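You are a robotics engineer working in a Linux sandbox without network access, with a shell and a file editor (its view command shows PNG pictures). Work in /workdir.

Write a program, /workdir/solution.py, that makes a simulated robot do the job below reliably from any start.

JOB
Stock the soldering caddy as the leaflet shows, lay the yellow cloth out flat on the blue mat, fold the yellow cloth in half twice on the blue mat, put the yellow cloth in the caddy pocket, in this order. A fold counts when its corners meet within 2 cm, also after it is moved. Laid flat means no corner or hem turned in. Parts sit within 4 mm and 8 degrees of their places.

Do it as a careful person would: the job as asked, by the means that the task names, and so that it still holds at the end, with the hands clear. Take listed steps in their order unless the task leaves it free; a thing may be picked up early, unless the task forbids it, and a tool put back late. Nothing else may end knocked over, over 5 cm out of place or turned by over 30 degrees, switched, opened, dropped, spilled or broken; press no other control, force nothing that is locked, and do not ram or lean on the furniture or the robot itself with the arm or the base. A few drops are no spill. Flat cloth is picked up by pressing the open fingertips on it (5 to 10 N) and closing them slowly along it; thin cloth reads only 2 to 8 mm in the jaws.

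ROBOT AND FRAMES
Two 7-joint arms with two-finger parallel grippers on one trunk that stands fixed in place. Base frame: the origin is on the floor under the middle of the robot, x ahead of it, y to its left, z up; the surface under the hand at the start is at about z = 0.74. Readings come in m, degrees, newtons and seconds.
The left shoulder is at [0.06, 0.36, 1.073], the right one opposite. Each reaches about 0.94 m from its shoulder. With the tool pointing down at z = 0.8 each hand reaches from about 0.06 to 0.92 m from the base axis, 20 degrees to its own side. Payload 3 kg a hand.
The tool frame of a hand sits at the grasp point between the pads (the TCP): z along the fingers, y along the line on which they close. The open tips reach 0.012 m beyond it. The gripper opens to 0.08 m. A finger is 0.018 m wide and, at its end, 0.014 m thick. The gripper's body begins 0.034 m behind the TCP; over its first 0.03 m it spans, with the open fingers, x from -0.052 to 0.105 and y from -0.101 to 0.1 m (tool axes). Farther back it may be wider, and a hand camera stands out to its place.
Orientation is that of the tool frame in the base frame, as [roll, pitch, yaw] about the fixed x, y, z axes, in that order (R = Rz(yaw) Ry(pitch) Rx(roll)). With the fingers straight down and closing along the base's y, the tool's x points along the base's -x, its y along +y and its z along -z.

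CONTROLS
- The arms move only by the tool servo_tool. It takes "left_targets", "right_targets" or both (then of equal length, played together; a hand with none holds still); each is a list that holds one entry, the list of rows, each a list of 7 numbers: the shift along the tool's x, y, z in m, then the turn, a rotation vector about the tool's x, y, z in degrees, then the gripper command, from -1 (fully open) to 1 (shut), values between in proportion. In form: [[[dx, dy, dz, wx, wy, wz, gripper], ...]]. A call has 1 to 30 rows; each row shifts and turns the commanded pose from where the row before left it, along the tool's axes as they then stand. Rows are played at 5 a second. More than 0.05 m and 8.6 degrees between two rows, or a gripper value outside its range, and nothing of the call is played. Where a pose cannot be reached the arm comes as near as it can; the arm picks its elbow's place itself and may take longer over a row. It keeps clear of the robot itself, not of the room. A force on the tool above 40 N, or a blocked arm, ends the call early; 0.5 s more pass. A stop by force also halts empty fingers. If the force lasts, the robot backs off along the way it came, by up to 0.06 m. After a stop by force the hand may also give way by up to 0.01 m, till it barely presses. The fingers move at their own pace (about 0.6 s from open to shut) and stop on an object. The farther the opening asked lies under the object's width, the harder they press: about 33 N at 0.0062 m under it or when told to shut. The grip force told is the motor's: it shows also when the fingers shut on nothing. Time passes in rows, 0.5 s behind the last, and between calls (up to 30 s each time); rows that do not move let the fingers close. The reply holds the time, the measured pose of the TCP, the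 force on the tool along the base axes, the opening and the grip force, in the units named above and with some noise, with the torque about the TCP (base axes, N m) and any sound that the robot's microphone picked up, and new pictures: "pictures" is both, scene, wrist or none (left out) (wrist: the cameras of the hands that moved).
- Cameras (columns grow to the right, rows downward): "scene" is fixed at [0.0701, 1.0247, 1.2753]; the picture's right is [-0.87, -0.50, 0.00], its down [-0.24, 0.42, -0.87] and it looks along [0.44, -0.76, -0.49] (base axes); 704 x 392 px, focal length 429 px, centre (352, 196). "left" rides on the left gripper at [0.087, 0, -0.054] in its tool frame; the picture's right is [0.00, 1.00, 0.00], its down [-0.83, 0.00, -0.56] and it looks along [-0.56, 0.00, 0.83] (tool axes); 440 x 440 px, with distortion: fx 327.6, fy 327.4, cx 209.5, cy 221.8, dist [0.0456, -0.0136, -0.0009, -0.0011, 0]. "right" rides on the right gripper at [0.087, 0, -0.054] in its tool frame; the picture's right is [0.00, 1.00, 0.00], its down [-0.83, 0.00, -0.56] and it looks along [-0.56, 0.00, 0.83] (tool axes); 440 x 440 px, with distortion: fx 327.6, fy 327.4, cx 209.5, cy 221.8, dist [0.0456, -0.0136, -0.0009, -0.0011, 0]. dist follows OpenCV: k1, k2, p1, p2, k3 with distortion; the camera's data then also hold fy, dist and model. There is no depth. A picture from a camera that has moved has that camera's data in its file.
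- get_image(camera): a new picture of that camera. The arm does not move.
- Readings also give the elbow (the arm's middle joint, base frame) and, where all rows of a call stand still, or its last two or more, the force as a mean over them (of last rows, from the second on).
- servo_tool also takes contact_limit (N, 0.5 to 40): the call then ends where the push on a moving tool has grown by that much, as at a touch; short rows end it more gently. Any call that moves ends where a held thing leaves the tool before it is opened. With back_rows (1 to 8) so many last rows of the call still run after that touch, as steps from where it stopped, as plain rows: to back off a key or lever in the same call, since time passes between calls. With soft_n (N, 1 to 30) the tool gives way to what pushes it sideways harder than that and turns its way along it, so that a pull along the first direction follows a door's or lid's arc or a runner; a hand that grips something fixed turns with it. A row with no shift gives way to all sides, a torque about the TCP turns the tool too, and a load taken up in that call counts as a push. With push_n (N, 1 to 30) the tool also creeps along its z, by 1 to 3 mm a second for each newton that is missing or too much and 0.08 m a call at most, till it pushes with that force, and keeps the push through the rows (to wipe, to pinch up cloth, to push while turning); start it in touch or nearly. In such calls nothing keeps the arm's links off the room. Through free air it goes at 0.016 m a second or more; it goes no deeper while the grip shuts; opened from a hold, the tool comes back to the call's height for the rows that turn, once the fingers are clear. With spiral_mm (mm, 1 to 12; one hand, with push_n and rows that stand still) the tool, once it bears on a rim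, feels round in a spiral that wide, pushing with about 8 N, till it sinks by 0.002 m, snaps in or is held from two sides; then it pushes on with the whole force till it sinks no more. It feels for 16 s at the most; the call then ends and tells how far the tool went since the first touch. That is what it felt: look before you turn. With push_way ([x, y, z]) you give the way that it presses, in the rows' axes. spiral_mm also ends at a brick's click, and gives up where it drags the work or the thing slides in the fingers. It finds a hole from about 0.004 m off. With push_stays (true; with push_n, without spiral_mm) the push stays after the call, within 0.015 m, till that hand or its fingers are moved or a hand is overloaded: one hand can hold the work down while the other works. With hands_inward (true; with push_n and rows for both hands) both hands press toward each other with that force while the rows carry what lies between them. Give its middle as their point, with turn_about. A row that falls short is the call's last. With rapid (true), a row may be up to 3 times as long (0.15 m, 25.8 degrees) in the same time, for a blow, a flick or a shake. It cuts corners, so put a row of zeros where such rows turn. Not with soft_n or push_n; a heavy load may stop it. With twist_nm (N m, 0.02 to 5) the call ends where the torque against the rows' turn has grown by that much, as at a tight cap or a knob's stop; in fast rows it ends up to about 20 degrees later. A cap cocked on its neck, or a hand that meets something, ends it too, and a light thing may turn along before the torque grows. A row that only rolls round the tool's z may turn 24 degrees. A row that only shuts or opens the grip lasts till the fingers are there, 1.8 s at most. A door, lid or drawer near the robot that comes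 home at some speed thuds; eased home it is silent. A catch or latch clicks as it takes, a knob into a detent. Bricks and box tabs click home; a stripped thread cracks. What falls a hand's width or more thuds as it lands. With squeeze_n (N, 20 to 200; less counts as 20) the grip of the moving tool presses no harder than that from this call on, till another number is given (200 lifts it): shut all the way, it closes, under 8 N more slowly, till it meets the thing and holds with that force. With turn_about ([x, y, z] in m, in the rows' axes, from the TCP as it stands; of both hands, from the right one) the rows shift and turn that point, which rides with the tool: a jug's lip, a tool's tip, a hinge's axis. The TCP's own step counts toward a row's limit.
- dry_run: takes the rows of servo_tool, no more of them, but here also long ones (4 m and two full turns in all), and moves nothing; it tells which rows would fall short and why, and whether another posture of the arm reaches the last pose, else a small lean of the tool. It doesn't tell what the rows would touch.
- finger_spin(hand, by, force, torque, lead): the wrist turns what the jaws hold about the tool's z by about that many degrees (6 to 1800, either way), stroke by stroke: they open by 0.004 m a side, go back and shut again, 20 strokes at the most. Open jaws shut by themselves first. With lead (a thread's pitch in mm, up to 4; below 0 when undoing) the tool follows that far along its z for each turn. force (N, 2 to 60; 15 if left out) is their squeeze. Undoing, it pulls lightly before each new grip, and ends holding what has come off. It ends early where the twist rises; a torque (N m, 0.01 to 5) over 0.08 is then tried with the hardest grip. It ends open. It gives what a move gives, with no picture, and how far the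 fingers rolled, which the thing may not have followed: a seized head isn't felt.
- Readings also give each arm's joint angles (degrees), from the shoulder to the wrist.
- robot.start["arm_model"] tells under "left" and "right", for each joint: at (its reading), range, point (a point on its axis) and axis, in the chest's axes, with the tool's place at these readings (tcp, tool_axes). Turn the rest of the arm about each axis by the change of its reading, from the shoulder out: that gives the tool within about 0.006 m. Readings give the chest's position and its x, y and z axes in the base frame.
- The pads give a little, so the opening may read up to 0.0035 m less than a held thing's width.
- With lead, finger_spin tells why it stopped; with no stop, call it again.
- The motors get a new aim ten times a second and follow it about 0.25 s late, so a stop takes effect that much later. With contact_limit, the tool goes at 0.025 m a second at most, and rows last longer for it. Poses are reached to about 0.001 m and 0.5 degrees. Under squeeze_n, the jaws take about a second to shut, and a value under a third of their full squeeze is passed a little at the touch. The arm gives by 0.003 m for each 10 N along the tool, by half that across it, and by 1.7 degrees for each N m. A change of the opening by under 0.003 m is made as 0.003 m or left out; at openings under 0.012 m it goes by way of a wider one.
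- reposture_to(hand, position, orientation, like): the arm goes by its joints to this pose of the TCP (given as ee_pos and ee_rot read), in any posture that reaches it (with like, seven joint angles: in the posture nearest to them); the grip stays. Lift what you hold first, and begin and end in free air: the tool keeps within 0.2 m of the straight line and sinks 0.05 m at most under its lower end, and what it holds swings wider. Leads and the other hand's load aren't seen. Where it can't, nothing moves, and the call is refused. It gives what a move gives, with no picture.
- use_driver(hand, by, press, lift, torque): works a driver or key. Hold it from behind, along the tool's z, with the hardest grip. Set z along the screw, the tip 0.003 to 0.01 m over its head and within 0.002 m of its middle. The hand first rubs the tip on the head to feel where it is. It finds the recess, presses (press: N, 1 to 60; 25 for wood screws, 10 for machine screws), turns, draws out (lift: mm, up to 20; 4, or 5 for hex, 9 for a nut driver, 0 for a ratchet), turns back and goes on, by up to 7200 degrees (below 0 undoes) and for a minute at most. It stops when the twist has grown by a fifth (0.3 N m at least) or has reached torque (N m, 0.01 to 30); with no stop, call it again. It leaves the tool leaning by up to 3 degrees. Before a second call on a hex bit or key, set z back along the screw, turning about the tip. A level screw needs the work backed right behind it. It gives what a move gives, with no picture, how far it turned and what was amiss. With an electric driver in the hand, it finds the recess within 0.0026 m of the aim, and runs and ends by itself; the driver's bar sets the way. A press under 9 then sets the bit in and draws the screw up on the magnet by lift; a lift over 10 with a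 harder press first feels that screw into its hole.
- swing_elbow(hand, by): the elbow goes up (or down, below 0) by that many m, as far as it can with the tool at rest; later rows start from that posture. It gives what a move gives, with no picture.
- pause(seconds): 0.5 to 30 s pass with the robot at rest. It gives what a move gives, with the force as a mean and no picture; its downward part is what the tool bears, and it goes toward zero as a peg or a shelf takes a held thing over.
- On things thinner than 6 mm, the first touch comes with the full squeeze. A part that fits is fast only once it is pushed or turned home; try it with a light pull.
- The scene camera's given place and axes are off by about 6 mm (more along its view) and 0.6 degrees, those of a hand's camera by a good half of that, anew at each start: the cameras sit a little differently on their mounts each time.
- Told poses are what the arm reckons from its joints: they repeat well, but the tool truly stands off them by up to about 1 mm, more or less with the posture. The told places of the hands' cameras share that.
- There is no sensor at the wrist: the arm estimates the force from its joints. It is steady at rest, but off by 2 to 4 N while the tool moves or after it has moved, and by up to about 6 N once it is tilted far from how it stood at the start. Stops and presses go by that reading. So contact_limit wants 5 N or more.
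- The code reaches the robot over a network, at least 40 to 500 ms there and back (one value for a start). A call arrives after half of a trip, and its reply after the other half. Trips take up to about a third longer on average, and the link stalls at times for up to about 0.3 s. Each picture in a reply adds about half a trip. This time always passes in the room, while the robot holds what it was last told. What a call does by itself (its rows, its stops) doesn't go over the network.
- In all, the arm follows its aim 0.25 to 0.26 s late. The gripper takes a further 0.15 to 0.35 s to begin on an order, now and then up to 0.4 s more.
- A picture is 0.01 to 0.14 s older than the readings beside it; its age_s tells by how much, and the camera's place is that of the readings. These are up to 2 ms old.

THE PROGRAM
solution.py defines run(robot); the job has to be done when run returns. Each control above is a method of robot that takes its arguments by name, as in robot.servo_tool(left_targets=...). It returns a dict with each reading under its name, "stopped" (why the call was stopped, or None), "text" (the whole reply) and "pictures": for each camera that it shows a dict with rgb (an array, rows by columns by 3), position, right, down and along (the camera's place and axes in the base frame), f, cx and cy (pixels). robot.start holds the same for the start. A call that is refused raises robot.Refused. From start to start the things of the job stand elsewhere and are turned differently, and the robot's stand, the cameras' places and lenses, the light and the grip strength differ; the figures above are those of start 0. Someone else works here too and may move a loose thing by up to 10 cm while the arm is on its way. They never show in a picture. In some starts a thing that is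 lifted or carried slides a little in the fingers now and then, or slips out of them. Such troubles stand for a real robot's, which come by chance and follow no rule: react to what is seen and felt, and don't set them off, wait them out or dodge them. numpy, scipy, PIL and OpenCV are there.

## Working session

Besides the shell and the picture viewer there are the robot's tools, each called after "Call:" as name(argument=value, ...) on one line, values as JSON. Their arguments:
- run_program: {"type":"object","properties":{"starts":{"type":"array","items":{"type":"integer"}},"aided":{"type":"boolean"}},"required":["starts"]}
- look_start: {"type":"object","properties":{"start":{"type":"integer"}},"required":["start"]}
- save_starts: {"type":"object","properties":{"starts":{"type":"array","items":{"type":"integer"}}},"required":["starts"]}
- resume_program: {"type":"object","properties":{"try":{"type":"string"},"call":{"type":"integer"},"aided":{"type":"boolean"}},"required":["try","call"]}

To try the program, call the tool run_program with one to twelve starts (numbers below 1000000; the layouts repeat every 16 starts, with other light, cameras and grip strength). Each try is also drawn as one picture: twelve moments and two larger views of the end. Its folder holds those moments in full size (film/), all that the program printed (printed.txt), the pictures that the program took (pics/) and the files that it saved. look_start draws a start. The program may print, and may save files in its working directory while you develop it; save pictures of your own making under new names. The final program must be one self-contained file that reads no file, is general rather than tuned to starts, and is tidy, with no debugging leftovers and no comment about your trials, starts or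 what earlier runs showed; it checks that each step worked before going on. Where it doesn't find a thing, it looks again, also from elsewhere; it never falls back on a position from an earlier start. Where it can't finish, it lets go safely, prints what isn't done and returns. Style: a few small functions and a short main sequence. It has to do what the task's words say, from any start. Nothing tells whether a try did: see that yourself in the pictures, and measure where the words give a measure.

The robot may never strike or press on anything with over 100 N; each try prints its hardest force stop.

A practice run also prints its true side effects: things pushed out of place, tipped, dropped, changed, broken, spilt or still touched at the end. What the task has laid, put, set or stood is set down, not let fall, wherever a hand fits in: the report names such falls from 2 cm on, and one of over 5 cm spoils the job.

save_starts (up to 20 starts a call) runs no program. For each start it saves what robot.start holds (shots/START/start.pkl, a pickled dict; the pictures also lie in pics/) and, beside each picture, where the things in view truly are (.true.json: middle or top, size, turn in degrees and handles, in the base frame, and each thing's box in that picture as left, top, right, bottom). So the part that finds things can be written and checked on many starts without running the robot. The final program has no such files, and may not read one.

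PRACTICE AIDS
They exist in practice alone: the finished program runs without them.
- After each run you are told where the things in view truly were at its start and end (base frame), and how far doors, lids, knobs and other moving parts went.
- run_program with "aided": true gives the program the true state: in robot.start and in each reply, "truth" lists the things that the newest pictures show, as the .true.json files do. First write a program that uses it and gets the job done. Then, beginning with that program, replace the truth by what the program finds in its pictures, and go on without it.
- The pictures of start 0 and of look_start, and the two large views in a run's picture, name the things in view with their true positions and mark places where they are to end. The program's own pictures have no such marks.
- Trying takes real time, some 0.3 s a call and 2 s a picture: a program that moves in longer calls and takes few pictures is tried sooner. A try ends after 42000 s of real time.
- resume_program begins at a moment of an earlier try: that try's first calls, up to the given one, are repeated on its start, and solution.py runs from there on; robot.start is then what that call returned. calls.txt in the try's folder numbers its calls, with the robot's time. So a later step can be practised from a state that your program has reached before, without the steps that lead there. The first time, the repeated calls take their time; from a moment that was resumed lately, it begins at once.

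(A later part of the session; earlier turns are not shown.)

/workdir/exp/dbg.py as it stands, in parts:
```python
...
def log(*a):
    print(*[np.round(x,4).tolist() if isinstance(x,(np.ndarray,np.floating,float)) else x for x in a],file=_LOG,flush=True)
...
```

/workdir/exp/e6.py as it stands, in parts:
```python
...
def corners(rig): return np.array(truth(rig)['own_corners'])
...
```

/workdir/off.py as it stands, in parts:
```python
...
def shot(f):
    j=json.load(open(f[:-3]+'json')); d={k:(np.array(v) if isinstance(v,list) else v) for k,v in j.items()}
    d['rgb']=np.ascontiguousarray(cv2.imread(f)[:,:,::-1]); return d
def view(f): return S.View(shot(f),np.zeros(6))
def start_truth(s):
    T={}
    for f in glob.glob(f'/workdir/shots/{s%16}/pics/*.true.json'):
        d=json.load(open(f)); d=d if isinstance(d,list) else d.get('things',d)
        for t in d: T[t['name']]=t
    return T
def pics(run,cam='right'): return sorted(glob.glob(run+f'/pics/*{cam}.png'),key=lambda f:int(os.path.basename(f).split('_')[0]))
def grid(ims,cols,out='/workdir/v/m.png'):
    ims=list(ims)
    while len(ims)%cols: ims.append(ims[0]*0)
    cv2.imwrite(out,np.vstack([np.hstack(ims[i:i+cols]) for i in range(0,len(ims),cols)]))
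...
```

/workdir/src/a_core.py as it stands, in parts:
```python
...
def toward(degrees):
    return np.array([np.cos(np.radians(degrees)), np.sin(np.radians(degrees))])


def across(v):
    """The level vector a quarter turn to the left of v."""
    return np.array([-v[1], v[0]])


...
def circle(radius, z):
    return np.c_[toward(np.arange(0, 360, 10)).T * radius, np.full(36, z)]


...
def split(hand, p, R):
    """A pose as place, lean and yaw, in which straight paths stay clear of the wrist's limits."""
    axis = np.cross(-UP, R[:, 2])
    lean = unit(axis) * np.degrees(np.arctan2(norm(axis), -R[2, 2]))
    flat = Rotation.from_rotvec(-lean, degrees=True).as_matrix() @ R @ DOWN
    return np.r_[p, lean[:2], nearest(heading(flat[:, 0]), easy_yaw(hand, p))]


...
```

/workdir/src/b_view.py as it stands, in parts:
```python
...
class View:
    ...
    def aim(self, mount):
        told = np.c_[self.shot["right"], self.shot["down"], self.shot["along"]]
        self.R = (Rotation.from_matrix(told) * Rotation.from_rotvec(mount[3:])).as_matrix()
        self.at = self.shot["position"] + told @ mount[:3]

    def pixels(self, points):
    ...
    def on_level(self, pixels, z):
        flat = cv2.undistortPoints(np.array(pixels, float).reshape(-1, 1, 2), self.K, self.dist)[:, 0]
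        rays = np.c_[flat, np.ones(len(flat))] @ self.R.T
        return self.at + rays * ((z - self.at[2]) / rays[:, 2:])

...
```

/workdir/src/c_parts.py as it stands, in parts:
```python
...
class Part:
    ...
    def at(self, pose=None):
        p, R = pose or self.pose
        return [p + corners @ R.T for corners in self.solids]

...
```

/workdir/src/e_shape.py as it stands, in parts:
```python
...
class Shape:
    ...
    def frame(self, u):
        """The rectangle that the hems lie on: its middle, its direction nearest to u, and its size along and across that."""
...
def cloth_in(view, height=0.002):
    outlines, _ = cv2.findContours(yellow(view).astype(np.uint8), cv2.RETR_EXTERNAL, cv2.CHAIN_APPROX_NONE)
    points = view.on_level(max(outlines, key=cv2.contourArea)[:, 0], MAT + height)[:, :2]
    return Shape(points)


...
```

```bash
cd /workdir; cat src/d_stock.py
```

```text
# ---------------------------------------------------------------- stocking: looking

MOUNT = np.array([0.004, 0.004, 0.004, 0.007, 0.007, 0.007])
RIGHT_REST = np.array([0.42, -0.66, 1.1]), tool(0)


def look_around(rig, caddy, yaws):
    """Pictures of the board and the mat round it from several sides."""
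    rig.lift(["left"], CRUISE)
    middle, views = placed(np.array([0, 0.16, 0]), caddy)[:2], []
    for yaw in sorted(yaws, reverse=bool(split("left", *rig.pose("left"))[5] > -50)):
        rig.go({"left": [(*camera_at(above(middle - toward(yaw) * 0.15, 0.4), yaw, 13), 0.08)]})
        rig.unwind("left")
        views.append(rig.view("left"))
    return views


def set_right_camera(rig, parts, caddy):
    """Sets the right camera's mount right by the caddy's holes."""
    rig.travel("left", above(caddy[0][:2] + [0, 0.3], 0.28), tool(-60))
    views = []
    for offset, height, yaw in (((-0.02, -0.2), 0.36, 80), ((0, -0.12), 0.18, 100), ((-0.12, -0.1), 0.28, 30)):
        rig.travel("right", *in_reach("right", above(caddy[0][:2] + offset, height), tool(yaw)))
        views.append(rig.view("right"))
    rig.mount["right"] = fit_caddy(views, parts, caddy, np.zeros(6), np.r_[0.0005, 0.0005, 0.0002, 0, 0, 0.002, MOUNT], (14, 8, 4, 2, 2))[1]
    log("right mount", rig.mount["right"], np.concatenate(fit_caddy.last[1]).std())  #DEV
    rig.travel("right", *RIGHT_REST)


def meet_bench(rig):
    """Finds the caddy, uses its holes to set the cameras' mounts right, and finds the parts."""
    parts = leaflet_parts()
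    rig.lift(HANDS, 0.3)
    rig.travel("right", *RIGHT_REST)
    for place in ((0.4, 0.25, 1.17), (0.4, 0.05, 1.17), (0.4, 0.5, 1.17), (0.48, 0.25, 1.12), (0.3, 0.25, 1.2)):
        rig.go({"left": [(*camera_at(np.array(place), 0, 18), 0.08)]})
        views = [rig.view("left")]
        caddy = find_caddy(views[0], parts)
        if caddy:
            break
    else:
        raise Unfinished("the caddy was not found")
    for yaw in SIDES[0]:
        rig.go({"left": [(above(caddy[0], 0.17), tool(yaw))]})
        views.append(rig.view("left"))
    views += look_around(rig, caddy, SIDES[0])
    caddy, rig.mount["left"] = fit_caddy(views[1:], parts, caddy, np.zeros(6), np.r_[0.01, 0.01, 0.0002, 0, 0, 0.05, MOUNT], (14, 8, 4, 2, 2))
    log("caddy", caddy[0], heading(caddy[1][:, 0]), rig.mount["left"])  #DEV
    views[0].aim(rig.mount["left"])
    bench = Bench(caddy, parts, views[-3:])
    survey(bench, [bench.note(view) for view in views][-3:])
    set_right_camera(rig, parts, caddy)
    return bench


def shows(view, part, others):
    """The share of the part's upper body that has its colour in a picture; nan if it can't be seen there."""
    spots = np.array([(x, y, part.shoulder - z) for x in (-0.004, 0.004) for y in (-0.004, 0.004) for z in (0.002, 0.008)])
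    return np.mean(sample(likeness(view, part, others), view.pixels(placed(spots, part.pose)), np.nan))


def survey(bench, views):
    """Checks the seated parts and finds the others."""
    for part in bench.parts:
        if part.seated:  #DEV
            q, sup = refine(views, [likeness(v, part, bench.parts) for v in views], part, part.pose, ANY_WAY, (6, 4, 3, 2))  #DEV
            log("  seated", part.name, np.array([shows(view, part, bench.parts) for view in views]).round(1), "%.2f" % sup, ((q[0] - part.pose[0]) * 1000).round(1), "%.1f" % angle_between(q[1], part.pose[1]))  #DEV
        part.seated = part.seated and sum(shows(view, part, bench.parts) < 0.4 for view in views) < 2
        part.pose, part.views = part.pose if part.seated else None, views
    loose = [part for part in bench.parts if not part.seated]
    for part in loose:
        locate(views, part, bench.parts, bench.caddy)
    for part in (part for part in loose if part.pose):
        likes = [likeness(view, part, bench.parts) for view in views]
        find_top(views if part.is_box else [], likes, part)
        part.pose, support = settle(views, likes, part, part.pose)
        part.seated = norm(part.pose[0] - bench.seat(part, 0)[0]) < 0.005 and part.tilt() < 8
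        tell(part, "survey %.2f" % support)  #DEV


def look_again(rig, bench, part):
    """Takes a close look at a part; tells whether it and its neighbours are still about where they were."""
    views, before = [bench.note(rig.view("left")), *part.views], part.pose
    likes = [likeness(view, part, bench.parts) for view in views]
    part.pose, support = refine(views[:1], likes, part, before, ON_THE_LEVEL, (10, 5, 3, 2))
    if part.views and norm(part.pose[0] - before[0]) < 0.004:
        part.pose = settle(views, likes, part, part.pose)[0]
    gone = [other.name for other in bench.parts if other.pose and not other.seated and shows(views[0], other, bench.parts) < 0.2]
    tell(part, "again %.2f moved %s gone %s" % (support, np.round((part.pose[0] - before[0]) * 1000, 1), gone))  #DEV
    find_top(views[:1], likes, part)
    return not gone and (support > 0.2 or np.isnan(shows(views[0], part, bench.parts)))


# ---------------------------------------------------------------- stocking: planning

SIDES = (70, -50, -170), (40, -30, -120), (10, -80, -160)
SLACK, TIGHT = 0.012, 0.005
CRUISE = 0.195


def ease(terrain, pose, opening):
    """How comfortably the left hand comes down to a pose; below 0 it can't."""
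    (p, R), high = pose, (above(pose[0], CRUISE), pose[1])
    reach = min(reach_left("left", *pose), reach_left("left", *high)) if R[2, 2] < -0.47 else -1
    folded = norm((p - 0.21 * R[:, 2] - SHOULDER["left"])[:2]) < 0.4
    room = terrain.room_for_hand(pose, opening) if reach > -0.052 * folded else 0
    if room < 0.0005 or not terrain.bench.under_shelf(high):
        return -9
    wrist = min(150 - abs(split("left", p, R)[5] - easy_yaw("left", p - 0.21 * R[:, 2])), 2 * (wrist_bend("left", *high) - 20))
    return -9 if wrist < 0 else 1 + 150 * min(room, 0.007) + 8 * min(reach, 0.03) + min(wrist, 50) / 200 - np.arccos(min(-R[2, 2], 1)) / 1.6


def grips_on(part, pose):
    """The tool poses that hold a part, each with the width held and a worth; a round part is gripped level."""
    p, R = pose
    if not part.is_box and R[2, 2] < 0.999:
        R = R @ turn(UP, heading(R[2]))
    depths = {min(depth, part.shoulder) for depth in (0.001, 0.009, 0.018, 0.03)}
    pitches = {side * pitch for side in (1, -1) for pitch in (0, 15, 30, 35, 40, 45, 60, 75, 90, 105, 120)}
    for spin, pitch, depth in itertools.product(range(0, 360, 90 if part.is_box else 15), pitches, depths):
        q, S = compose((p, R), (UP * (part.shoulder - depth), tool(spin, pitch)))
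        width = part.size[0 if spin % 180 else 1]
        if S[2, 2] < -0.47 and abs(S[2, 1]) < 0.3:
            lowest = p[2] - part.depth(R) + 0.004 + tip_depth(S, width + SLACK)
            for rise in (0, 0.0045)[:1 + (q[2] < lowest)]:
                yield (np.r_[q[:2], max(q[2], lowest + rise)], S), width, 0.3 * (depth > 0.005) - 5 * depth - abs(S[2, 1]) - 100 * rise


def picks(bench, part, others):
    """The grips that the hand can get to between other solids, the best first: worth, tool pose, width held and opening."""
    found, terrain = [], Terrain(bench, others + [0.88 * solid + 0.12 * part.pose[0] for solid in part.at()])
    for pose, width, worth in grips_on(part, part.pose):
        for slack, loss in ((SLACK, 0), (TIGHT, 0.6)):
            comfort = ease(terrain, pose, width + slack)
            if comfort > 0:
                found.append((worth + comfort - loss, pose, width, width + slack))
                break
    return sorted(found, key=lambda pick: -pick[0])


def boxed_in(bench, part):
    """Whether a part would be much harder to get at once those before it are seated."""
    earlier = bench.parts[:bench.parts.index(part)]
    seated = [solid for other in earlier for solid in other.at(bench.seat(other, 90))]
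    now, then = (max([0] + [pick[0] for pick in picks(bench, part, others)])
                 for others in (bench.solids([part]), bench.solids(earlier + [part]) + seated))
    return then < min(1.6, now - 0.3)


def free_spots(bench, terrain, to_stay=False):
    """Two places on the mat beside the board with room round them; what is to stay there keeps off the handiest one."""
    spots = placed(np.mgrid[-0.1:0.13:0.02, 0.275:0.43:0.02, -0.018:-0.017].reshape(3, -1).T, bench.caddy)
    radii = norm(spots[:, :2] - SHOULDER["left"][:2])
    worths = np.minimum(terrain.room(spots), 0.07 if to_stay else 0.11) - 0.2 * abs(radii - (0.62 if to_stay else 0.44))
    best = spots[np.argmax(worths)]
    return [best, spots[np.argmax(worths - (norm(spots - best) < 0.07))]]


def can_be_raised(terrain, part, pose, uprights):
    """Whether a part that lies in this pose could be stood up in one go."""
    grips = ((hand, compose(inverse(pose), hand), width) for hand, width, _ in grips_on(part, pose))
    return any(grip[1][2, 2] < -0.47 and ease(terrain, hand, width + SLACK) > 1
               and any(ease(terrain, compose(goal, grip), width + TIGHT) > 1 for goal in uprights) for hand, grip, width in grips)


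def goals_for(bench, terrain, part, seat):
    """Where to take a part next, as lists of poses, the best list first: into its hole, upright on the mat, or lying there."""
    if seat and part.tilt() < 6:
        yield [bench.seat(part, yaw) for yaw in ((90, 270) if part.is_box else range(0, 360, 15))]
    turns = [turn(UP, yaw) for yaw in range(0, 360, 30)]
    for to_stay in [True] * (not seat) + [False]:
        uprights = [(above(spot, part.size[2] / 2), R) for spot in free_spots(bench, terrain, to_stay) for R in turns]
        yield uprights
    lying = at_rest(part, part.pose)[1] if 45 < part.tilt() < 135 else turn([1, 0, 0], 90)
    poses = [(above(p, part.depth(lying)), R @ lying) for p, R in uprights]
    yield [(p, R) for p, R in poses if (norm(p - part.pose[0]) > 0.04 or angle_between(R, lying) > 45) and can_be_raised(terrain, part, (p, R), uprights)]


def path_between(start, end):
    """Straight up, across at a safe height, and straight down."""
    return [(above(start[0], max(CRUISE, start[0][2] - MAT)), start[1]), (above(end[0], CRUISE), end[1]), end]


def plan_shift(rig, bench, part, seat):
    """The best grip (in the part's axes), the width held, the opening and the part's goal; None if there is no way."""
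    choices, terrain = picks(bench, part, bench.solids([part])), Terrain(bench, bench.solids([part]))
    for goals in goals_for(bench, terrain, part, seat):
        plans = []
        for worth, pose, width, opening in choices:
            grip = compose(inverse(part.pose), pose)
            for goal in goals * (len(plans) < 200):
                end = compose(goal, grip)
                comfort = ease(terrain, end, width + TIGHT) - angle_between(pose[1], end[1]) / 900
                plans += [(worth + comfort, pose, end, (grip, width, opening, goal))] * bool(comfort > 0)
        plans.sort(key=lambda plan: -plan[0])
        for worth, pose, end, plan in [plans[i] for i in (0, 1, 3, 7, 15, 30, 60, 120) if i < len(plans)]:
            ways = {"left": path_between(rig.pose("left"), pose) + path_between(pose, end)}
            high = [row[:2] for row in rig.tracks(ways, 0.24)["left"][3:] if row[0][2] > MAT + CRUISE - 0.001]
            if all(terrain.room_for_hand(row, 0.08) > 0.004 and bench.under_shelf(row) for row in high) and rig.can_reach(ways):
                log("  plan", part.name, "%.2f" % worth, len(choices), len(plans), "pick", split("left", *pose).round(3), "%.4f" % terrain.room_for_hand(pose, plan[2]), "put", split("left", *end).round(3), "%.4f" % terrain.room_for_hand(end, plan[1] + TIGHT), "w", np.array(plan[1:3]))  #DEV
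                return plan


# ---------------------------------------------------------------- stocking: moving a part

def come_above(rig, pose, opening):
    ways = path_between(rig.pose("left"), pose)[:2]
    arrived = rig.go({"left": [ways[0], (*ways[1], opening)]})
    rig.unwind("left")
    return arrived


def feel_down(rig, pose, last, opening):
    """Goes down to a pose, the last stretch by touch; tells how far above it the hand ended."""
    stopped = rig.move({"left": [(*raised(pose, last), opening)]}, 0.12)
    for attempt in range(3):
        if not (stopped or rig.is_at("left", *pose, 0.0035)):
            stopped = rig.move({"left": [(*pose, opening)]}, 0.05, contact_limit=7)
    return rig.pose("left")[0][2] - pose[0][2]


def release(rig, opening):
    """Opens the fingers a little and goes straight up."""
    pose = rig.pose("left")
    rig.play({"left": [(*pose, opening)] * 3})
    rig.move({"left": [raised(pose, 0.008), raised(pose, 0.03), (above(pose[0], CRUISE), None)]}, 0.15)


def holds(rig, width):
    return -0.005 < rig.width("left") - width < 0.002


def take(rig, part, grip, width, opening):
    """Grips the part; tells whether the hand holds it."""
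    pose, top = compose(part.pose, grip), np.vstack(part.at())[:, 2].max()
    rig.go({"left": [(above(pose[0], CRUISE - 0.02), pose[1], opening)]})
    if feel_down(rig, pose, top + 0.025 - pose[0][2], opening) < 0.003:
        rig.play({"left": [(*pose, 0)]}, squeeze_n=20)
        say(rig, "  gripped %.4f" % width, ["left"])  #DEV
        if holds(rig, width):
            part.views = []
            return True
    release(rig, opening)


def in_hand(rig, bench, part, grip):
    """Looks at the held part, which may have slid; gives the picture and the grip as it now is."""
    view, hand = bench.note(rig.view("left")), rig.pose("left")
    part.pose = before = compose(hand, inverse(grip))
    freedom = np.array([0.002, 0.001, 0.006, 0.005, 0.06, 0.01])
    pose, support = refine([view], [likeness(view, part, bench.parts)], part, before, freedom, (16, 10, 5, 3, 2), hand[1])
    slid = placed(-UP * part.size[2] / 2, pose) - placed(-UP * part.size[2] / 2, before)
    log("  in hand %.2f" % support, "foot", (slid * 1000).round(1), "turn", (np.degrees(Rotation.from_matrix(pose[1] @ before[1].T).as_rotvec()) @ hand[1]).round(1), "w", rig.width("left"))  #DEV
    if support > 0.25 and (norm(slid) > 0.0045 or angle_between(pose[1], before[1]) > 3.5):
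        part.pose = pose
    tell(part, "held")  #DEV
    return view, compose(inverse(part.pose), hand)


def hover(rig, bench, part, grip, goal):
    """Brings the held part just over its goal and looks at it there; gives the picture and the grip."""
    end = compose(goal, grip)
    if come_above(rig, end, 0):
        rig.go({"left": [raised(end, 0.05)]}, 0.15)
    return in_hand(rig, bench, part, grip)


def insert(rig, bench, part, grip, width, goal):
    """Puts the held part into its hole, and failing that back on the mat; tells whether it is seated."""
    for attempt in range(3):
        view, grip = hover(rig, bench, part, grip, goal)
        if not holds(rig, width):
            return False
        seen = fit_caddy([view], bench.parts, bench.caddy, rig.mount["left"], np.r_[0.001, 0.001, np.zeros(10)], (4, 2, 2))[0]
        log("  hole", ((seen[0] - bench.caddy[0]) * 1000).round(1))  #DEV
        end = compose((goal[0] + seen[0] - bench.caddy[0] - 0.002 * UP, goal[1]), grip)
        short = feel_down(rig, end, CADDY_TOP - HOLE_FLOOR + 0.008, 0)
        say(rig, "  down %.4f" % short, ["left"])  #DEV
        if 0.005 < short < 0.035:
            rig.play({"left": [(*rig.pose("left"), 0)] * 5}, push_n=8, spiral_mm=4, push_way=(-end[1][2]).tolist())
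            short = rig.pose("left")[0][2] - end[0][2]
            say(rig, "  spiral %.4f" % short, ["left"])  #DEV
        if short < 0.015 and holds(rig, width):
            release(rig, width + TIGHT)
            part.pose, part.seated = goal, True
            return True
    spot = free_spots(bench, Terrain(bench, bench.solids([part])))[0]
    set_down(rig, bench, part, grip, width, (above(spot, part.size[2] / 2), goal[1]))
    return False


def set_down(rig, bench, part, grip, width, goal):
    """Sets the held part down on the mat; tells whether that went as planned."""
    end = compose(goal, hover(rig, bench, part, grip, goal)[1])
    if not holds(rig, width):
        return False
    short = feel_down(rig, raised(end, -0.003), 0.028, 0)
    say(rig, "  down %.4f" % short, ["left"])  #DEV
    release(rig, width + SLACK)
    part.pose = goal
    return short < 0.009


def viewpoint(bench, part):
    """A pose from which the left camera has a close look at a part."""
    poses = [in_reach("left", above(part.pose[0][:2] - toward(-30) * back, CRUISE), tool(-30)) for back in (0.03, 0.07, 0.11, 0.2)]
    return next(filter(bench.under_shelf, poses), poses[-1])


def shift(rig, bench, part, seat):
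    """Takes a part one step on toward its hole, or out of the way; tells whether all went as planned, None if there is no way."""
    if part.tilt() > 6 and part.views:
        come_above(rig, viewpoint(bench, part), 0.08)
        if not look_again(rig, bench, part):
            return False
    plan = plan_shift(rig, bench, part, seat)
    if not plan:
        return None
    (grip, width, opening, goal), before = plan, part.pose
    if not (come_above(rig, compose(before, grip), 0.08) and look_again(rig, bench, part)):
        return False
    if norm(part.pose[0] - before[0]) > 0.004 or angle_between(part.pose[1], before[1]) > 8:
        return True
    put = insert if norm(goal[0] - bench.seat(part, 0)[0]) < 0.001 else set_down
    return bool(take(rig, part, grip, width, opening) and put(rig, bench, part, grip, width, goal))


def advance(rig, bench, aside):
    """Takes the next part of the leaflet a step on, after moving aside what is in its way or would be boxed in."""
    loose = [part for part in bench.parts if not part.seated]
    if not (loose and loose[0].pose):
        return False
    others = [part for part in loose[1:] if part.pose and part not in aside]
    early = [part for part in others if part.tilt() > 45 and boxed_in(bench, part)]
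    for part in early + loose[:1] + sorted(others, key=lambda other: norm(other.pose[0] - loose[0].pose[0])):
        say(rig, "== %s" % part.name, [])  #DEV
        done = shift(rig, bench, part, part is loose[0])
        if done is not None:
            aside += [part] * (not part.views)
            return done


def stock(rig, bench):
    """Seats the parts in the leaflet's order, looking them all over whenever something is amiss and at the end."""
    sides, aside = itertools.cycle(SIDES), []
    for step in range(32):
        if not advance(rig, bench, aside):
            survey(bench, [bench.note(view) for view in look_around(rig, bench.caddy, next(sides))])
            if all(part.seated for part in bench.parts):
                return
    raise Unfinished("not in the caddy: " + ", ".join(part.name for part in bench.parts if not part.seated))
```

```bash
cd /workdir; cat t_pocket.py t_smoke.py fake.py lg.sh lr.sh build.sh; diff src/f_cloth_024.py src/f_cloth.py | head -0; sed -n '/^def sweep/,/^def lay_flat/p' src/f_cloth_024.py; sed -n '/^def lay_flat/,/^# ---/p' src/f_cloth_024.py
```

```text
from off import *
import itertools,warnings; warnings.simplefilter('ignore')
globals().update({k:v for k,v in vars(S).items() if k[0]!='_' and k not in('view','log')})
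LAY=[(.40,-.08),(.35,.02),(.35,.07),(.30,-.08),(.25,-.03),(.35,-.13),(.30,-.13),(.25,-.08)]
v0=view('runs/033_start525/pics/178_right.png')
for x0,ye in LAY:
    b=Bench((np.array([x0+.185,ye+.285,.772]),np.eye(3)),leaflet_parts(),[v0]); b.free=(b.grid[...,0]<x0+.37)|(b.grid[...,1]<ye-.16)
    for p in b.parts: p.pose=b.seat(p,90)
    T=Terrain(b,b.solids()); res=[]
    for line,sg,ll,lr,dy in itertools.product((80,90,100),(1,-1),(-8,0,8,16,22),(22,28),(-.012,0)):
        way=-across(toward(line))*sg; c=b.pocket+[0,dy]; foot=c+way*.047; P={}
        for h,s,l in (('left',1,ll),('right',-1,lr)):
            inward=-toward(line)*s; R=leaned(tool(heading(inward)),inward,l); P[h]=(above(foot+toward(line)*s*.062,.014+.012+tip_depth(R,.002)),R)
        room=min(min(T.room_for_hand((p+np.r_[way*k,0],R),o) for k,o in ((0,.004),(.008,.03))) for p,R in P.values())
        reach=min(reach_left(h,*P[h]) for h in P); ap=arms_apart(P['left'],P['right'])
        res.append((min(room,reach+.01,(ap-.035)),line,sg,ll,lr,dy,room,reach,ap))
    res.sort(reverse=True); print((x0,ye),[np.round(r,3).tolist()[1:] for r in res[:2]], 'lean>=16:',[np.round(r,3).tolist()[1:] for r in res if r[3]>=16][:1])
# smoke test of the cloth chain with a synthetic cloth
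from fake import *
L=int(sys.argv[1]); S.SAME=L%2
T=start_truth(L); bc=T['caddy board']['centre']; c=(np.array([bc[0],bc[1]+.035,.772]),np.eye(3)); C=np.array(bc[:2])-[.185,.25]
W={'poly':C+[.2,-.2]+np.array([[0,.06],[.07,0],[.02,-.08],[-.06,-.03]])}
def setc(poly,own): W['poly']=poly; S.TRUTH['yellow cloth']={'own_corners':np.c_[own,[.745]*4].tolist(),'lies_open':1,'top_z':.75}
class F(Fake):
    def get_image(s,camera):
        p=np.array(s.n[camera+'_ee_pos']); R=Ro.from_euler('xyz',s.n[camera+'_ee_rot'],degrees=True).as_matrix()
        d=dict(position=p+R@S.LENS,right=R@[0,1,0],down=R@[-.829,0,-.559],along=R@[-.559,0,.829],f=327.,cx=215.,cy=220.,rgb=np.zeros((440,440,3),np.uint8)+np.uint8([60,100,140]))
        v=S.View(d,np.zeros(6)); cv2.fillPoly(d['rgb'],[np.int32(v.pixels(np.c_[W['poly'],[.744]*len(W['poly'])])*16)],(220,180,10),shift=4); cv2.fillPoly(d['rgb'],[np.int32(v.pixels(np.array([[C[0]+.41,C[1]+y,.74] for y in (-.12,.3)]+[[C[0]+.7,C[1]+y,.74] for y in (.3,-.12)])))],(220,220,220))
        return {'pictures':{camera:d}}
r=F(L,[]); del r.start['truth']; r.n.pop('truth'); setc(W['poly'],W['poly'])
def mb(rig):
    b=S.Bench(c,S.leaflet_parts(),[rig.view('left')]); b.grey=np.array([90.,90,90])
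    fc=S.fit_caddy; S.set_right_camera(rig,b.parts,c); rig.mount['right']*=0; return b
S.meet_bench=mb
def wrap(name,after,before=None):
    f=getattr(S,name)
    def g(*a):
        if before: before(*a)
        x=f(*a); after(*a); return x
    setattr(S,name,g)
wrap('sweep',lambda *a: setc(C+[.2,-.2]+np.array([[.1,.14],[.1,-.14],[-.1,-.05],[-.12,.14]]),W['poly']))
wrap('spread',lambda rig,sh,place,*a: setc(*[S.corners_of(*place,.295,.295)]*2))
def draped(rig,grips,hem,way):
    if grips[-1].layers==1: u=S.across(way); k=S.corners_of(hem+way*.07,u,.295,.14); own=S.TRUTH['yellow cloth']['own_corners']; setc(k,np.array([k[1]+way*.02,k[1],k[0],k[0]+way*.008])[W['ord']])
    else: k=S.corners_of(hem+way*.07,way,.14,.14); setc(k,np.array([k[0]+way*.01,k[0]+way*.01,k[0],k[0]]))
W['ord']=[0,1,2,3]
wrap('drape',draped)
S.run(r); print(r.calls,r.n['t']); print('\n'.join(l[:170] for l in open('/tmp/off/log.txt').read().split('\n') if 'state' not in l and 'gaps' not in l and 'close' not in l and 'flat?' not in l)[-3000:])
# smoke test: a robot that only integrates rows and hands out saved pictures
from off import *
import pickle
from scipy.spatial.transform import Rotation as Ro
class Fake:
    class Refused(Exception): pass
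    def __init__(s,start,files):
        s.start=pickle.load(open(f'/workdir/shots/{start%16}/start.pkl','rb')); s.start['truth']=list(start_truth(start).values()); s.n=dict(s.start); s.files=list(files); s.calls=0
    def servo_tool(s,**k):
        s.calls+=1; n=dict(s.n)
        for h in('left','right'):
            if h+'_targets' in k:
                rows=k[h+'_targets'][0]; assert 1<=len(rows)<=30,len(rows)
                p=np.array(n[h+'_ee_pos']); R=Ro.from_euler('xyz',n[h+'_ee_rot'],degrees=True)
                for r in rows:
                    assert np.linalg.norm(r[:3])<=.05 and np.linalg.norm(r[3:6])<=8.6,r
                    p=p+R.apply(r[:3]); R=R*Ro.from_rotvec(r[3:6],degrees=True); assert p[2]>.750,p
                n[h+'_ee_pos']=p.round(4).tolist(); n[h+'_ee_rot']=R.as_euler('xyz',degrees=True).round(2).tolist(); n[h+'_grip_width']=max(.002,(1-r[6])*.04)
        if 'left_targets' in k and 'right_targets' in k: assert len(k['left_targets'][0])==len(k['right_targets'][0])
        n['text']=''; n['t']=round(n['t']+len(rows)/5+.7,1); s.n=n; return n
    def reposture_to(s,**k): return s.n
    def dry_run(s,**k): return {'text':'every row is in reach'}
    def get_image(s,camera):
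        if s.n[camera+'_ee_pos'][2]>1.1 and len(s.files)>1 or not hasattr(s,'f'): s.f=s.files.pop(0)
        return {'pictures':{camera:shot(s.f)}}
if __name__=='__main__':
    r=Fake(49,[f'runs/010_start49/pics/{k:03d}_right.png' for k in (80,89,97,97,97)])
    S.corner_below=lambda rig,hand,way,outward: rig.pose(hand)[0][:2]+way*.07+outward*.018
    S.note_truth(r.start); S.run(r); print(r.calls,r.n['t']); print(open('/tmp/off/log.txt').read()[-1500:])
#!/bin/bash
# lg.sh RUN START : compact log
grep -v -E 'survey|  top |^   seated|^  seated|unwind|STOP .*changed by as much' runs/$1_start$2/log.txt | sed -E 's/ w \(np.*//; s/ real [0-9]+//; s/ true tilt/ tt/; s/ gone \[\]//; s/, /,/g' | cut -c1-${3:-150}
#!/bin/bash
for r in runs/$1*; do sed -E 's/ F \[[^]]*\]//g; s/, /,/g; s/\| ([lr]) \[[^]]*\]/\1/g; s/np.float64\((-?[0-9]\.[0-9]{3})[0-9]*\)/\1/g' $r/log.txt | grep -v -E "^close |unwind|${2:-^xxx}" | cut -c1-170; done
#!/bin/bash
cd /workdir; for f in "$@"; do cat $f; echo; echo; done > solution.py; python3 -m py_compile solution.py && wc -l solution.py
def sweep(rig, bench, shape, tried):
    """Lifts the cloth by a tip with one hand and draws it out, so that a corner of it trails."""
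    grips = []
    for i, hand, side in itertools.product(shape.tips or [0], HANDS, (1, -1)):
        out = shape.line(i - 15, i + 15)[1]
        grip = Pinch(hand, shape[i] - out * 0.004, out, across(out) * side)
        worth = shape.corner(i)[1] + 8 * norm(shape[i] - shape.middle) - sum(norm(shape[i] - p) < 0.06 for p in tried)
        worth += 0.2 * (hand == "right") - abs(nearest(grip.yaw - easy_yaw(hand, above(shape[i], 0)), 0)) / 1000
        grips.append((worth + 30 * min(grip.margin(bench), 0) + 15 * min(grip.stretch(), 0), grip))
    grip = max(grips, key=lambda pair: pair[0])[1]
    hand, row = grip.hand, min(0.29, 0.58 - bench.corner[0])
    end, way = (bench.corner + [row, -0.37], toward(-87)) if hand == "right" else (bench.corner + [row - 0.14, -0.07], toward(125))
    log("  sweep", hand, grip.point)  #DEV
    if hand == "left":
        rig.go({"right": [(above(bench.corner + [0.12, -0.56], 0.36), tool(0))]})
    if not pinch_up(rig, [grip]):
        drop(rig, [grip])
        return tried + [grip.point]
    R = tool(nearest(grip.yaw + heading(way) - heading(grip.normal), easy_yaw(hand, above(end, 0)), 180))
    back = max(s for s in np.arange(0.1, 0.34, 0.02) if s < 0.11 or reach_left(hand, above(end - way * s, 0.36)) > -0.1)
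    rig.go({hand: [(above(grip.end, 0.06), None), in_reach(hand, above(shape.middle, 0.3), grip.R), in_reach(hand, above(end - way * back, 0.38), R)]})
    rig.move({hand: [in_reach(hand, above(end - way * back * s, z), R) for s, z in ((0.85, 0.31), (0.55, 0.19), (0.1, 0.045), (0, 0.03))]})
    let_go(rig, [hand], way, False)
    return [end + way * BITE / 2]


def spread_choices(shape):
    """Pairs of places on the outline to lift the cloth by, each with its worth; the first is a corner."""
    looks = {i: shape.corner(i)[1] for i in shape.tips}
    for i, s in itertools.product(shape.tips, (-1, 1)):
        first = shape.line(i + 2 * s, i + 14 * s)
        for k in range(60, 200):
            j = i + k * s
            length, other = norm(shape[j] - shape[i]), looks.get(j % len(shape.ring))
            if other is not None and -0.06 < length - SIDE < 0.02:
                worth = looks[i] + other + (0.2 + looks[i] * other) * np.exp(-((length - SIDE + 0.005) / 0.02) ** 2)
                yield worth - 8 * shape.waviness(i, j), first, shape.line(j - 14 * s, j - 2 * s)
            elif k % 4 == 0 and 0.14 < length < 0.28 and shape.waviness(j - 14, j + 14) < 0.008:
                worth = 1.5 * looks[i] - 2 * abs(length - 0.22) - 10 * shape.waviness(j - 14, j + 14)
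                yield worth - 5 * shape.waviness(i, j), first, shape.line(j - 9, j + 9)


def plan_spread(shape, bench, tried):
    """The best two grips that the hands can take, and the hand that has the corner."""
    plans = []
    for (worth, *places), hands in itertools.product(spread_choices(shape), (HANDS, HANDS[::-1])):
        apart = places[0][0] - places[1][0]
        grips = sorted((Pinch(h, *place, apart * s) for h, place, s in zip(hands, places, (-1, 1))), key=lambda g: g.hand)
        line = nearest(heading(grips[0].end - grips[1].end), 80)
        if -5 < line < 175:
            worth -= abs(line - 90) / 400 + sum(0.25 * (norm(g.point - p) < 0.05) for g in grips for p in tried)
            plans.append((worth + 6 * sum(min(g.stretch(), 0) for g in grips), grips, hands[0]))
    for worth, grips, lead in sorted(plans, key=lambda plan: -plan[0]):
        if worth > -0.3 and min(g.margin(bench) for g in grips) > 0 and elbow_room(grips) > 0.055:
            log("  plan", worth, lead, np.array([g.point for g in grips]), elbow_room(grips))  #DEV
            return grips, lead


def spread(rig, shape, place, tried, grips, lead):
    """Lifts the cloth with both hands till it hangs free, and lays it down from far to near."""
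    if not pinch_up(rig, grips):
        drop(rig, grips)
        return tried + [g.point for g in grips] * 2
    carry, (middle, way) = Carry(rig, grips), place
    line, length = heading(-way) + 90, SIDE - BITE
    carry.lift(shape.middle, middle - way * 0.1, length + 0.04, line)
    carry.tighten(middle - way * 0.1, length + 0.04, line)
    rest = max(SIDE / 2 - INSET - carry.half - 0.015, 0)
    end = middle + way * (SIDE / 2 - BITE) + toward(line) * (rest if lead == "left" else -rest)
    length += min(rest, 0.025)
    carry.lay(end - way * length, way, length, length - 0.045, line)
    carry.move([(end, 0.007, line)], 0.1)
    let_go(rig, HANDS, way, carry.is_flipped(way, line))
    return [rig.pose(hand)[0][:2] for hand in HANDS]


def lay_flat(rig, bench):
def lay_flat(rig, bench):
    """Works the cloth open step by step; gives its shape once it lies flat where it can be folded."""
    tried, place = [], None
    for attempt in range(TRIES):
        shape = look_at_cloth(rig, bench)
        place = place or best_place(bench, range(180, 201, 4), SIDE, SIDE, 1, 1)
        if shape.is_flat(-place[1]):
            return shape, -place[1]
        plan = shape.area > 0.3 * SIDE ** 2 and plan_spread(shape, bench, tried)
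        tried = spread(rig, shape, place, tried, *plan) if plan else sweep(rig, bench, shape, tried)


# ---------------------------------------------------------------- the cloth: folding it
```

```bash
cd /workdir; for r in runs/033_*; do grep -H -E "lower-top|  size" $r/log.txt | sed -E 's/runs.033_start//; s/log.txt//; s/\.0//g' | cut -c1-170; done; grep -h -E "^FLAT gaps" runs/033_*/log.txt | cut -c1-200; cat t_ear.py t_res.py; ./lr.sh 036 | cut -c1-200
```

```text
515/:  lower-top [[-17, -19], [-1, -2]] size [0.294, 0.1474] rel [[68, 147], [51, 129], [66, -148], [67, -146]]
515/:  lower-top [[-18, -17], [-1, -3]] size [0.2939, 0.1465] rel [[67, 146], [49, 129], [66, -148], [67, -145]]
515/:  lower-top [[-16, -13], [2, -6]] size [0.2934, 0.1472] rel [[65, 143], [49, 130], [67, -147], [64, -141]]
515/:  lower-top [[-16, -13], [2, -6]] size [0.2932, 0.147] rel [[65, 143], [49, 129], [67, -148], [64, -141]]
515/:  size [0.1897, 0.1583] rel T1 L1 L2 T2 [[-53, 76], [-37, -33], [-113, -9], [-51, 79]]
520/:  lower-top [[26, -21], [4, -21]] size [0.2979, 0.1504] rel [[42, 157], [68, 136], [68, -150], [64, -129]]
520/:  lower-top [[12, -20], [3, -21]] size [0.2981, 0.1472] rel [[54, 158], [66, 138], [68, -149], [66, -127]]
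520/:  lower-top [[12, -18], [6, -19]] size [0.2982, 0.1473] rel [[54, 155], [67, 137], [67, -149], [61, -130]]
520/:  size [0.1552, 0.1434] rel T1 L1 L2 T2 [[-45, 71], [-63, 69], [-74, 73], [-59, 58]]
525/:  lower-top [[-1, -1], [-3, 1]] size [0.2868, 0.1452] rel [[70, 143], [70, 142], [58, -150], [61, -150]]
525/:  lower-top [[-1, -0], [-3, -1]] size [0.2866, 0.1444] rel [[70, 143], [69, 143], [58, -149], [61, -149]]
525/:  lower-top [[-1, -0], [-3, -1]] size [0.2869, 0.144] rel [[71, 143], [69, 142], [58, -149], [61, -149]]
525/:  lower-top [[-1, 1], [-2, 0]] size [0.2865, 0.1447] rel [[69, 143], [68, 143], [60, -148], [62, -148]]
525/:  size [0.1563, 0.1501] rel T1 L1 L2 T2 [[-58, 68], [-32, 7], [-85, 33], [-65, 75]]
551/:  lower-top [[1, 10], [33, 11]] size [0.2958, 0.1494] rel [[67, 135], [68, 146], [73, -145], [39, -156]]
551/:  lower-top [[-8, 9], [9, 10]] size [0.2974, 0.1455] rel [[71, 140], [63, 149], [72, -143], [63, -152]]
551/:  lower-top [[-1, 6], [10, 7]] size [0.2964, 0.1464] rel [[69, 140], [68, 145], [70, -146], [60, -153]]
551/:  lower-top [[9, 4], [11, 3]] size [0.2954, 0.1472] rel [[60, 142], [69, 145], [70, -146], [59, -150]]
551/:  size [0.1811, 0.1551] rel T1 L1 L2 T2 [[-44, 76], [-17, -7], [-114, 3], [-42, 82]]
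562/:  lower-top [[29, 4], [32, 5]] size [0.2915, 0.1551] rel [[48, 145], [77, 149], [78, -144], [47, -149]]
562/:  lower-top [[14, 4], [19, 4]] size [0.2921, 0.1469] rel [[56, 145], [70, 149], [71, -145], [52, -149]]
562/:  lower-top [[8, 6], [14, 5]] size [0.2921, 0.1456] rel [[61, 145], [69, 150], [71, -144], [57, -149]]
562/:  size [0.1727, 0.1454] rel T1 L1 L2 T2 [[-20, 92], [-9, -2], [-90, 50], [-37, 92]]
575/:  lower-top [[-4, -0], [10, -7]] size [0.2925, 0.1471] rel [[69, 146], [65, 146], [69, -147], [59, -140]]
575/:  lower-top [[12, -6], [10, -12]] size [0.293, 0.1475] rel [[54, 149], [65, 143], [71, -148], [61, -136]]
575/:  size [0.1841, 0.165] rel T1 L1 L2 T2 [[-54, 73], [-23, -0], [-115, -6], [-46, 77]]
FLAT gaps [267, 279, 280, 282, 378, 405] xy [[347, -189], [412, -463], [686, -410], [609, -141]] z [7, 2, 1, 18] top 18 open 0.95
FLAT gaps [280, 281, 290, 292, 396, 413] xy [[293, -161], [564, -57], [676, -314], [404, -419]] z [4, 10, 12, 1] top 16 open 0.97
FLAT gaps [272, 278, 286, 287, 396, 399] xy [[489, -409], [756, -330], [692, -66], [413, -133]] z [10, 15, 1, 7] top 25 open 0.92
FLAT gaps [284, 285, 290, 292, 406, 408] xy [[359, -182], [635, -113], [709, -387], [427, -464]] z [9, 3, 9, 6] top 14 open 0.98
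FLAT gaps [276, 290, 292, 293, 405, 409] xy [[466, -284], [413, 4], [701, 51], [749, -221]] z [2, 1, 1, 11] top 16 open 0.95
FLAT gaps [278, 284, 285, 288, 395, 408] xy [[401, -127], [420, -404], [705, -399], [689, -115]] z [7, 17, 1, 5] top 18 open 0.96
# near strips of nearly flat cloths with true corners
from off import *
import re,ast
ims=[]
for run in sorted(glob.glob('runs/'+sys.argv[1]+'*')):
    s=int(run.split('start')[1]); b=np.array(start_truth(s)['caddy board']['centre'][:2])-[.185,.25]
    L=open(run+'/log.txt').read().split('\n'); st=[(l,L[i+1]+L[i+2]) for i,l in enumerate(L) if l.startswith('state')]
    fs=[f for f in pics(run)[1:] if (v:=view(f)).at[2]>1.15 and v.R[2,2]<-.85 and abs(v.at[1]-b[1]+.2)<.04]
    if len(fs)!=len(st): continue
    for (l,nx),f in zip(st,fs):
        c=np.array(ast.literal_eval(l[6:l.index(']]')+2])); o=float(l.split('open ')[1].split()[0])
        if o<.9: continue
        n=c[np.argsort(c[:,0])[:2]]; n=n[np.argsort(-n[:,1])]; m=n[:,:2].mean(0); l2=S.unit((n[0]-n[1])[:2]); u=-S.across(l2); v=view(f)
        a,bb=np.meshgrid(np.linspace(.08,-.03,145),np.linspace(.18,-.18,470),indexing='ij'); P=np.concatenate([m+a[...,None]*u+bb[...,None]*l2,a[...,None]*0+.743],-1)
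        q=v.pixels(P).astype(np.float32); im=cv2.remap(v.shot['rgb'][:,:,::-1],q[...,0],q[...,1],cv2.INTER_CUBIC)
        for p in n:
            w=v.on_level(v.pixels(p),.743)[0][:2]-m; cv2.circle(im,(int((.18-w@l2)/.36*470),int((.08-w@u)/.11*145)),2,(0,0,255),-1)
        cv2.putText(im,f'{s}:{os.path.basename(f)[:3]} {o} w{S.norm(n[0]-n[1]):.3f} z{((n[:,2]-.74)*1000).round()} {"FLAT" if "FLAT" in nx else ""}',(70,12),0,.42,(0,0,0),1); ims.append(im)
grid(ims[:27],3)
# smoke test of a resume experiment
from fake import *
s=491; r=Fake(s,[]); f='runs/033_start525/pics/178_right.png'
r.get_image=lambda camera:{'pictures':{camera:shot(f)}}
del r.start['truth']; r.n.pop('truth')
S.TRUTH['yellow cloth']={'own_corners':[[.38,-.08,.741],[.67,-.08,.741],[.67,-.37,.741],[.38,-.37,.741]],'lies_open':1,'top_z':.75,'centre':[.5,-.2,.74]}
S.run(r); print(r.calls,r.n['t']); print('\n'.join(l[:150] for l in open('/tmp/off/log.txt').read().split('\n') if 'gaps' not in l and 'close' not in l)[-1500:])
resumed 525 525 /workdir/runs/036_start525 381.1
START gaps [4,5,292,293,293,293] xy [[377,-366],[380,-367],[524,-113],[524,-112]] z [9,5,7,11] top 28 open 0.48
[0.5084,-0.2709] [0.5273,0.8497] [0.2879,0.1456]
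true middle [0.5066,-0.2738]
room 0.0383
tip [0.4438,-0.2356,0.7536] [0.4433,-0.2345]
pressed t 394.1 real 52 l w 0.0526 r w 0.0532
dragged t 396.9 real 78 l w 0.0526 r w 0.0532
dragged gaps [5,6,288,290,290,292] xy [[378,-364],[380,-367],[524,-113],[521,-114]] z [10,5,6,10] top 15 open 0.48
tipped t 399.7 real 101 l w 0.0524 r w 0.0532
closing gaps [2,5,275,275,278,279] xy [[379,-358],[380,-359],[518,-117],[516,-120]] z [5,3,5,8] top 19 open 0.46
closing gaps [5,5,262,264,264,266] xy [[382,-355],[381,-352],[511,-122],[511,-125]] z [7,3,5,9] top 24 open 0.43
ridge t 417.7 real 300 l w 0.0039 r w 0.0045
ridge gaps [4,5,259,261,262,264] xy [[384,-354],[383,-350],[511,-123],[511,-125]] z [6,3,6,9] top 45 open 0.4
hanging gaps [3,16,27,27,41,41] xy [[427,-324],[430,-324],[428,-297],[435,-284]] z [2,1,1,8] top 147 open 0.1
down gaps [5,11,15,19,21,25] xy [[462,-256],[465,-260],[455,-247],[459,-237]] z [10,10,1,1] top 48 open 0.22
TWICE gaps [6,11,13,19,19,25] xy [[463,-254],[465,-260],[455,-247],[459,-237]] z [9,10,1,1] top 26 open 0.25
END t 437.1 real 489 l w 0.0801 r w 0.0795
```

```bash
cd /workdir; cat t_fold.py; cat off.py | head -40
```

```text
# rectified pictures at the 'state' lines of a run where the cloth is folded, with true corners
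from off import *
import re,ast
ims=[];Z=int(sys.argv[2]); lo,hi=float(sys.argv[3]),float(sys.argv[4])
for run in sorted(glob.glob('runs/'+sys.argv[1]+'*')):
    s=int(run.split('start')[1]); b=np.array(start_truth(s)['caddy board']['centre'][:2])-[.185,.25]
    st=[l for l in open(run+'/log.txt') if l.startswith('state')]
    fs=[f for f in pics(run)[1:] if (v:=view(f)).at[2]>1.15 and v.R[2,2]<-.85 and abs(v.at[1]-b[1]+.2)<.04]
    for l,f in zip(st,fs):
        c=np.array(ast.literal_eval(l[6:l.index(']]')+2])); o=float(l.split('open ')[1].split()[0]); d=np.sort([S.norm(c[i]-c[j]) for i in range(4) for j in range(i)])
        if not(lo<o<hi and d[1]<.06): continue
        m=c[:,:2].mean(0); v=view(f); h=.2
        gx,gy=np.meshgrid(np.linspace(h,-h,Z),np.linspace(h,-h,Z),indexing='ij'); P=np.stack([gx+m[0],gy+m[1],gx*0+.744],-1)
        q=v.pixels(P).astype(np.float32); im=cv2.remap(v.shot['rgb'][:,:,::-1],q[...,0],q[...,1],cv2.INTER_CUBIC)
        for p in c:
            w=v.on_level(v.pixels(p),.744)[0]; cv2.circle(im,(int((m[1]+h-w[1])/2/h*Z),int((m[0]+h-w[0])/2/h*Z)),2,(0,0,255) if p[2]>.7435 else (255,0,0),-1)
        cv2.putText(im,f'{s} {d[:2].round(3)} z{((c[:,2]-.74)*1000).round()}',(3,12),0,.42,(255,255,255),1); ims.append(im)
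grid(ims[:9],3)
# offline helpers: load solution.py as a module, load saved pictures as shots
import json,glob,os,cv2,numpy as np,importlib.util,sys
os.makedirs('/tmp/off',exist_ok=True); _c=os.getcwd(); os.chdir('/tmp/off')
spec=importlib.util.spec_from_file_location('S','/workdir/solution.py'); S=importlib.util.module_from_spec(spec); spec.loader.exec_module(S); os.chdir(_c)
def shot(f):
    j=json.load(open(f[:-3]+'json')); d={k:(np.array(v) if isinstance(v,list) else v) for k,v in j.items()}
    d['rgb']=np.ascontiguousarray(cv2.imread(f)[:,:,::-1]); return d
def view(f): return S.View(shot(f),np.zeros(6))
def start_truth(s):
    T={}
    for f in glob.glob(f'/workdir/shots/{s%16}/pics/*.true.json'):
        d=json.load(open(f)); d=d if isinstance(d,list) else d.get('things',d)
        for t in d: T[t['name']]=t
    return T
def pics(run,cam='right'): return sorted(glob.glob(run+f'/pics/*{cam}.png'),key=lambda f:int(os.path.basename(f).split('_')[0]))
def grid(ims,cols,out='/workdir/v/m.png'):
    ims=list(ims)
    while len(ims)%cols: ims.append(ims[0]*0)
    cv2.imwrite(out,np.vstack([np.hstack(ims[i:i+cols]) for i in range(0,len(ims),cols)]))
def wview(f,opening=.08,mount=np.zeros(6)):
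    s=shot(f); C=np.c_[s['right'],s['down'],s['along']]; T=np.array([[0,1,0],[-.829,0,-.559],[-.559,0,.829]]).T
    R=S.Rotation.from_matrix(C@T.T).as_matrix(); p=s['position']-R@S.LENS
    v=S.View(s,mount,p+S.fingers(opening)@R.T); v.tool=(p,R); return v
def draw(v,solids,im=None,k=2,col=(0,255,255)):
    if im is None: im=cv2.resize(v.shot['rgb'][:,:,::-1],None,fx=k,fy=k,interpolation=cv2.INTER_CUBIC)
    for c in solids: cv2.polylines(im,[cv2.convexHull(np.int32(((v.pixels(c)+.5)*k-.5)*16))],True,col,1,cv2.LINE_AA,shift=4)
    return im
```

```bash
cd /workdir; cat > t_top.py <<'E'
# rectified, contrast-stretched close pictures of folded cloths with true corners. t_top.py RUN lo hi [skip]
from off import *
import warnings; warnings.simplefilter('ignore')
globals().update({k:v for k,v in vars(S).items() if k[0]!='_' and k not in('view','log')}); S.log=lambda *a:0
ims=[]; lo,hi=map(float,sys.argv[2:4]); seen=set()
for run in sorted(glob.glob('runs/'+sys.argv[1]+'_*')):
    s=int(run.split('start')[1]); L=[l for l in open(run+'/log.txt') if l.startswith(('state','close'))]; b=np.array(start_truth(s)['caddy board']['centre'][:2])-[.185,.25]
    mount=np.array(eval([l for l in open(run+'/log.txt') if l.startswith('SETUP')][0].split(' ',2)[2])[2])
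    F=[f for f in pics(run)[1:] if (v:=view(f)).R[2,2]<-.85 and v.at[2]>1.10 and v.at[1]<b[1]-.05 and (abs(v.at[2]-1.21)<.008 or abs(v.at[2]-1.11)<.008)]
    F=F[-len(L):] if len(F)>len(L) else F
    for f,l in zip(F,L):
        o=float(l.split('open ')[1].split()[0])
        if l.startswith('close') and lo<o<hi and s not in seen:
            seen.add(s); v=view(f); v.aim(mount); c=np.array(eval(l[6:l.index(' open')])); m,u,size=cloth_in(v,.003).frame(toward(55))
            a,bb=np.meshgrid(np.linspace(-.17,.17,510),np.linspace(.1,-.1,300)); P=np.concatenate([m+a[...,None]*u+bb[...,None]*across(u),a[...,None]*0+.743],-1)
            q=v.pixels(P).astype(np.float32); im=cv2.remap(v.shot['rgb'][:,:,::-1],q[...,0],q[...,1],cv2.INTER_CUBIC).astype(float)
            g=im[...,1]+im[...,2]; y=im[...,2]>im[...,0]*1.5; g=np.clip(150+(g/np.median(g[y])-1)*700,0,255); im=np.uint8(np.dstack([g*np.where(y,1,0)+~y*120,g*y,g*y]))
            for p in c:
                w=v.on_level(v.pixels(p),.743)[0][:2]-m; cv2.circle(im,(int((.17+w@u)*1500),int((.1-w@across(u))*1500)),3,(0,0,255),-1)
            cv2.putText(im,f'{s} {os.path.basename(f)[:3]} z{((c[:,2]-.74)*1000).round()}',(3,12),0,.42,(255,255,255),1); ims.append(im)
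grid(ims[:6],2)
E
python3 t_top.py 033 .4 .6
```

```text
(no output)
```

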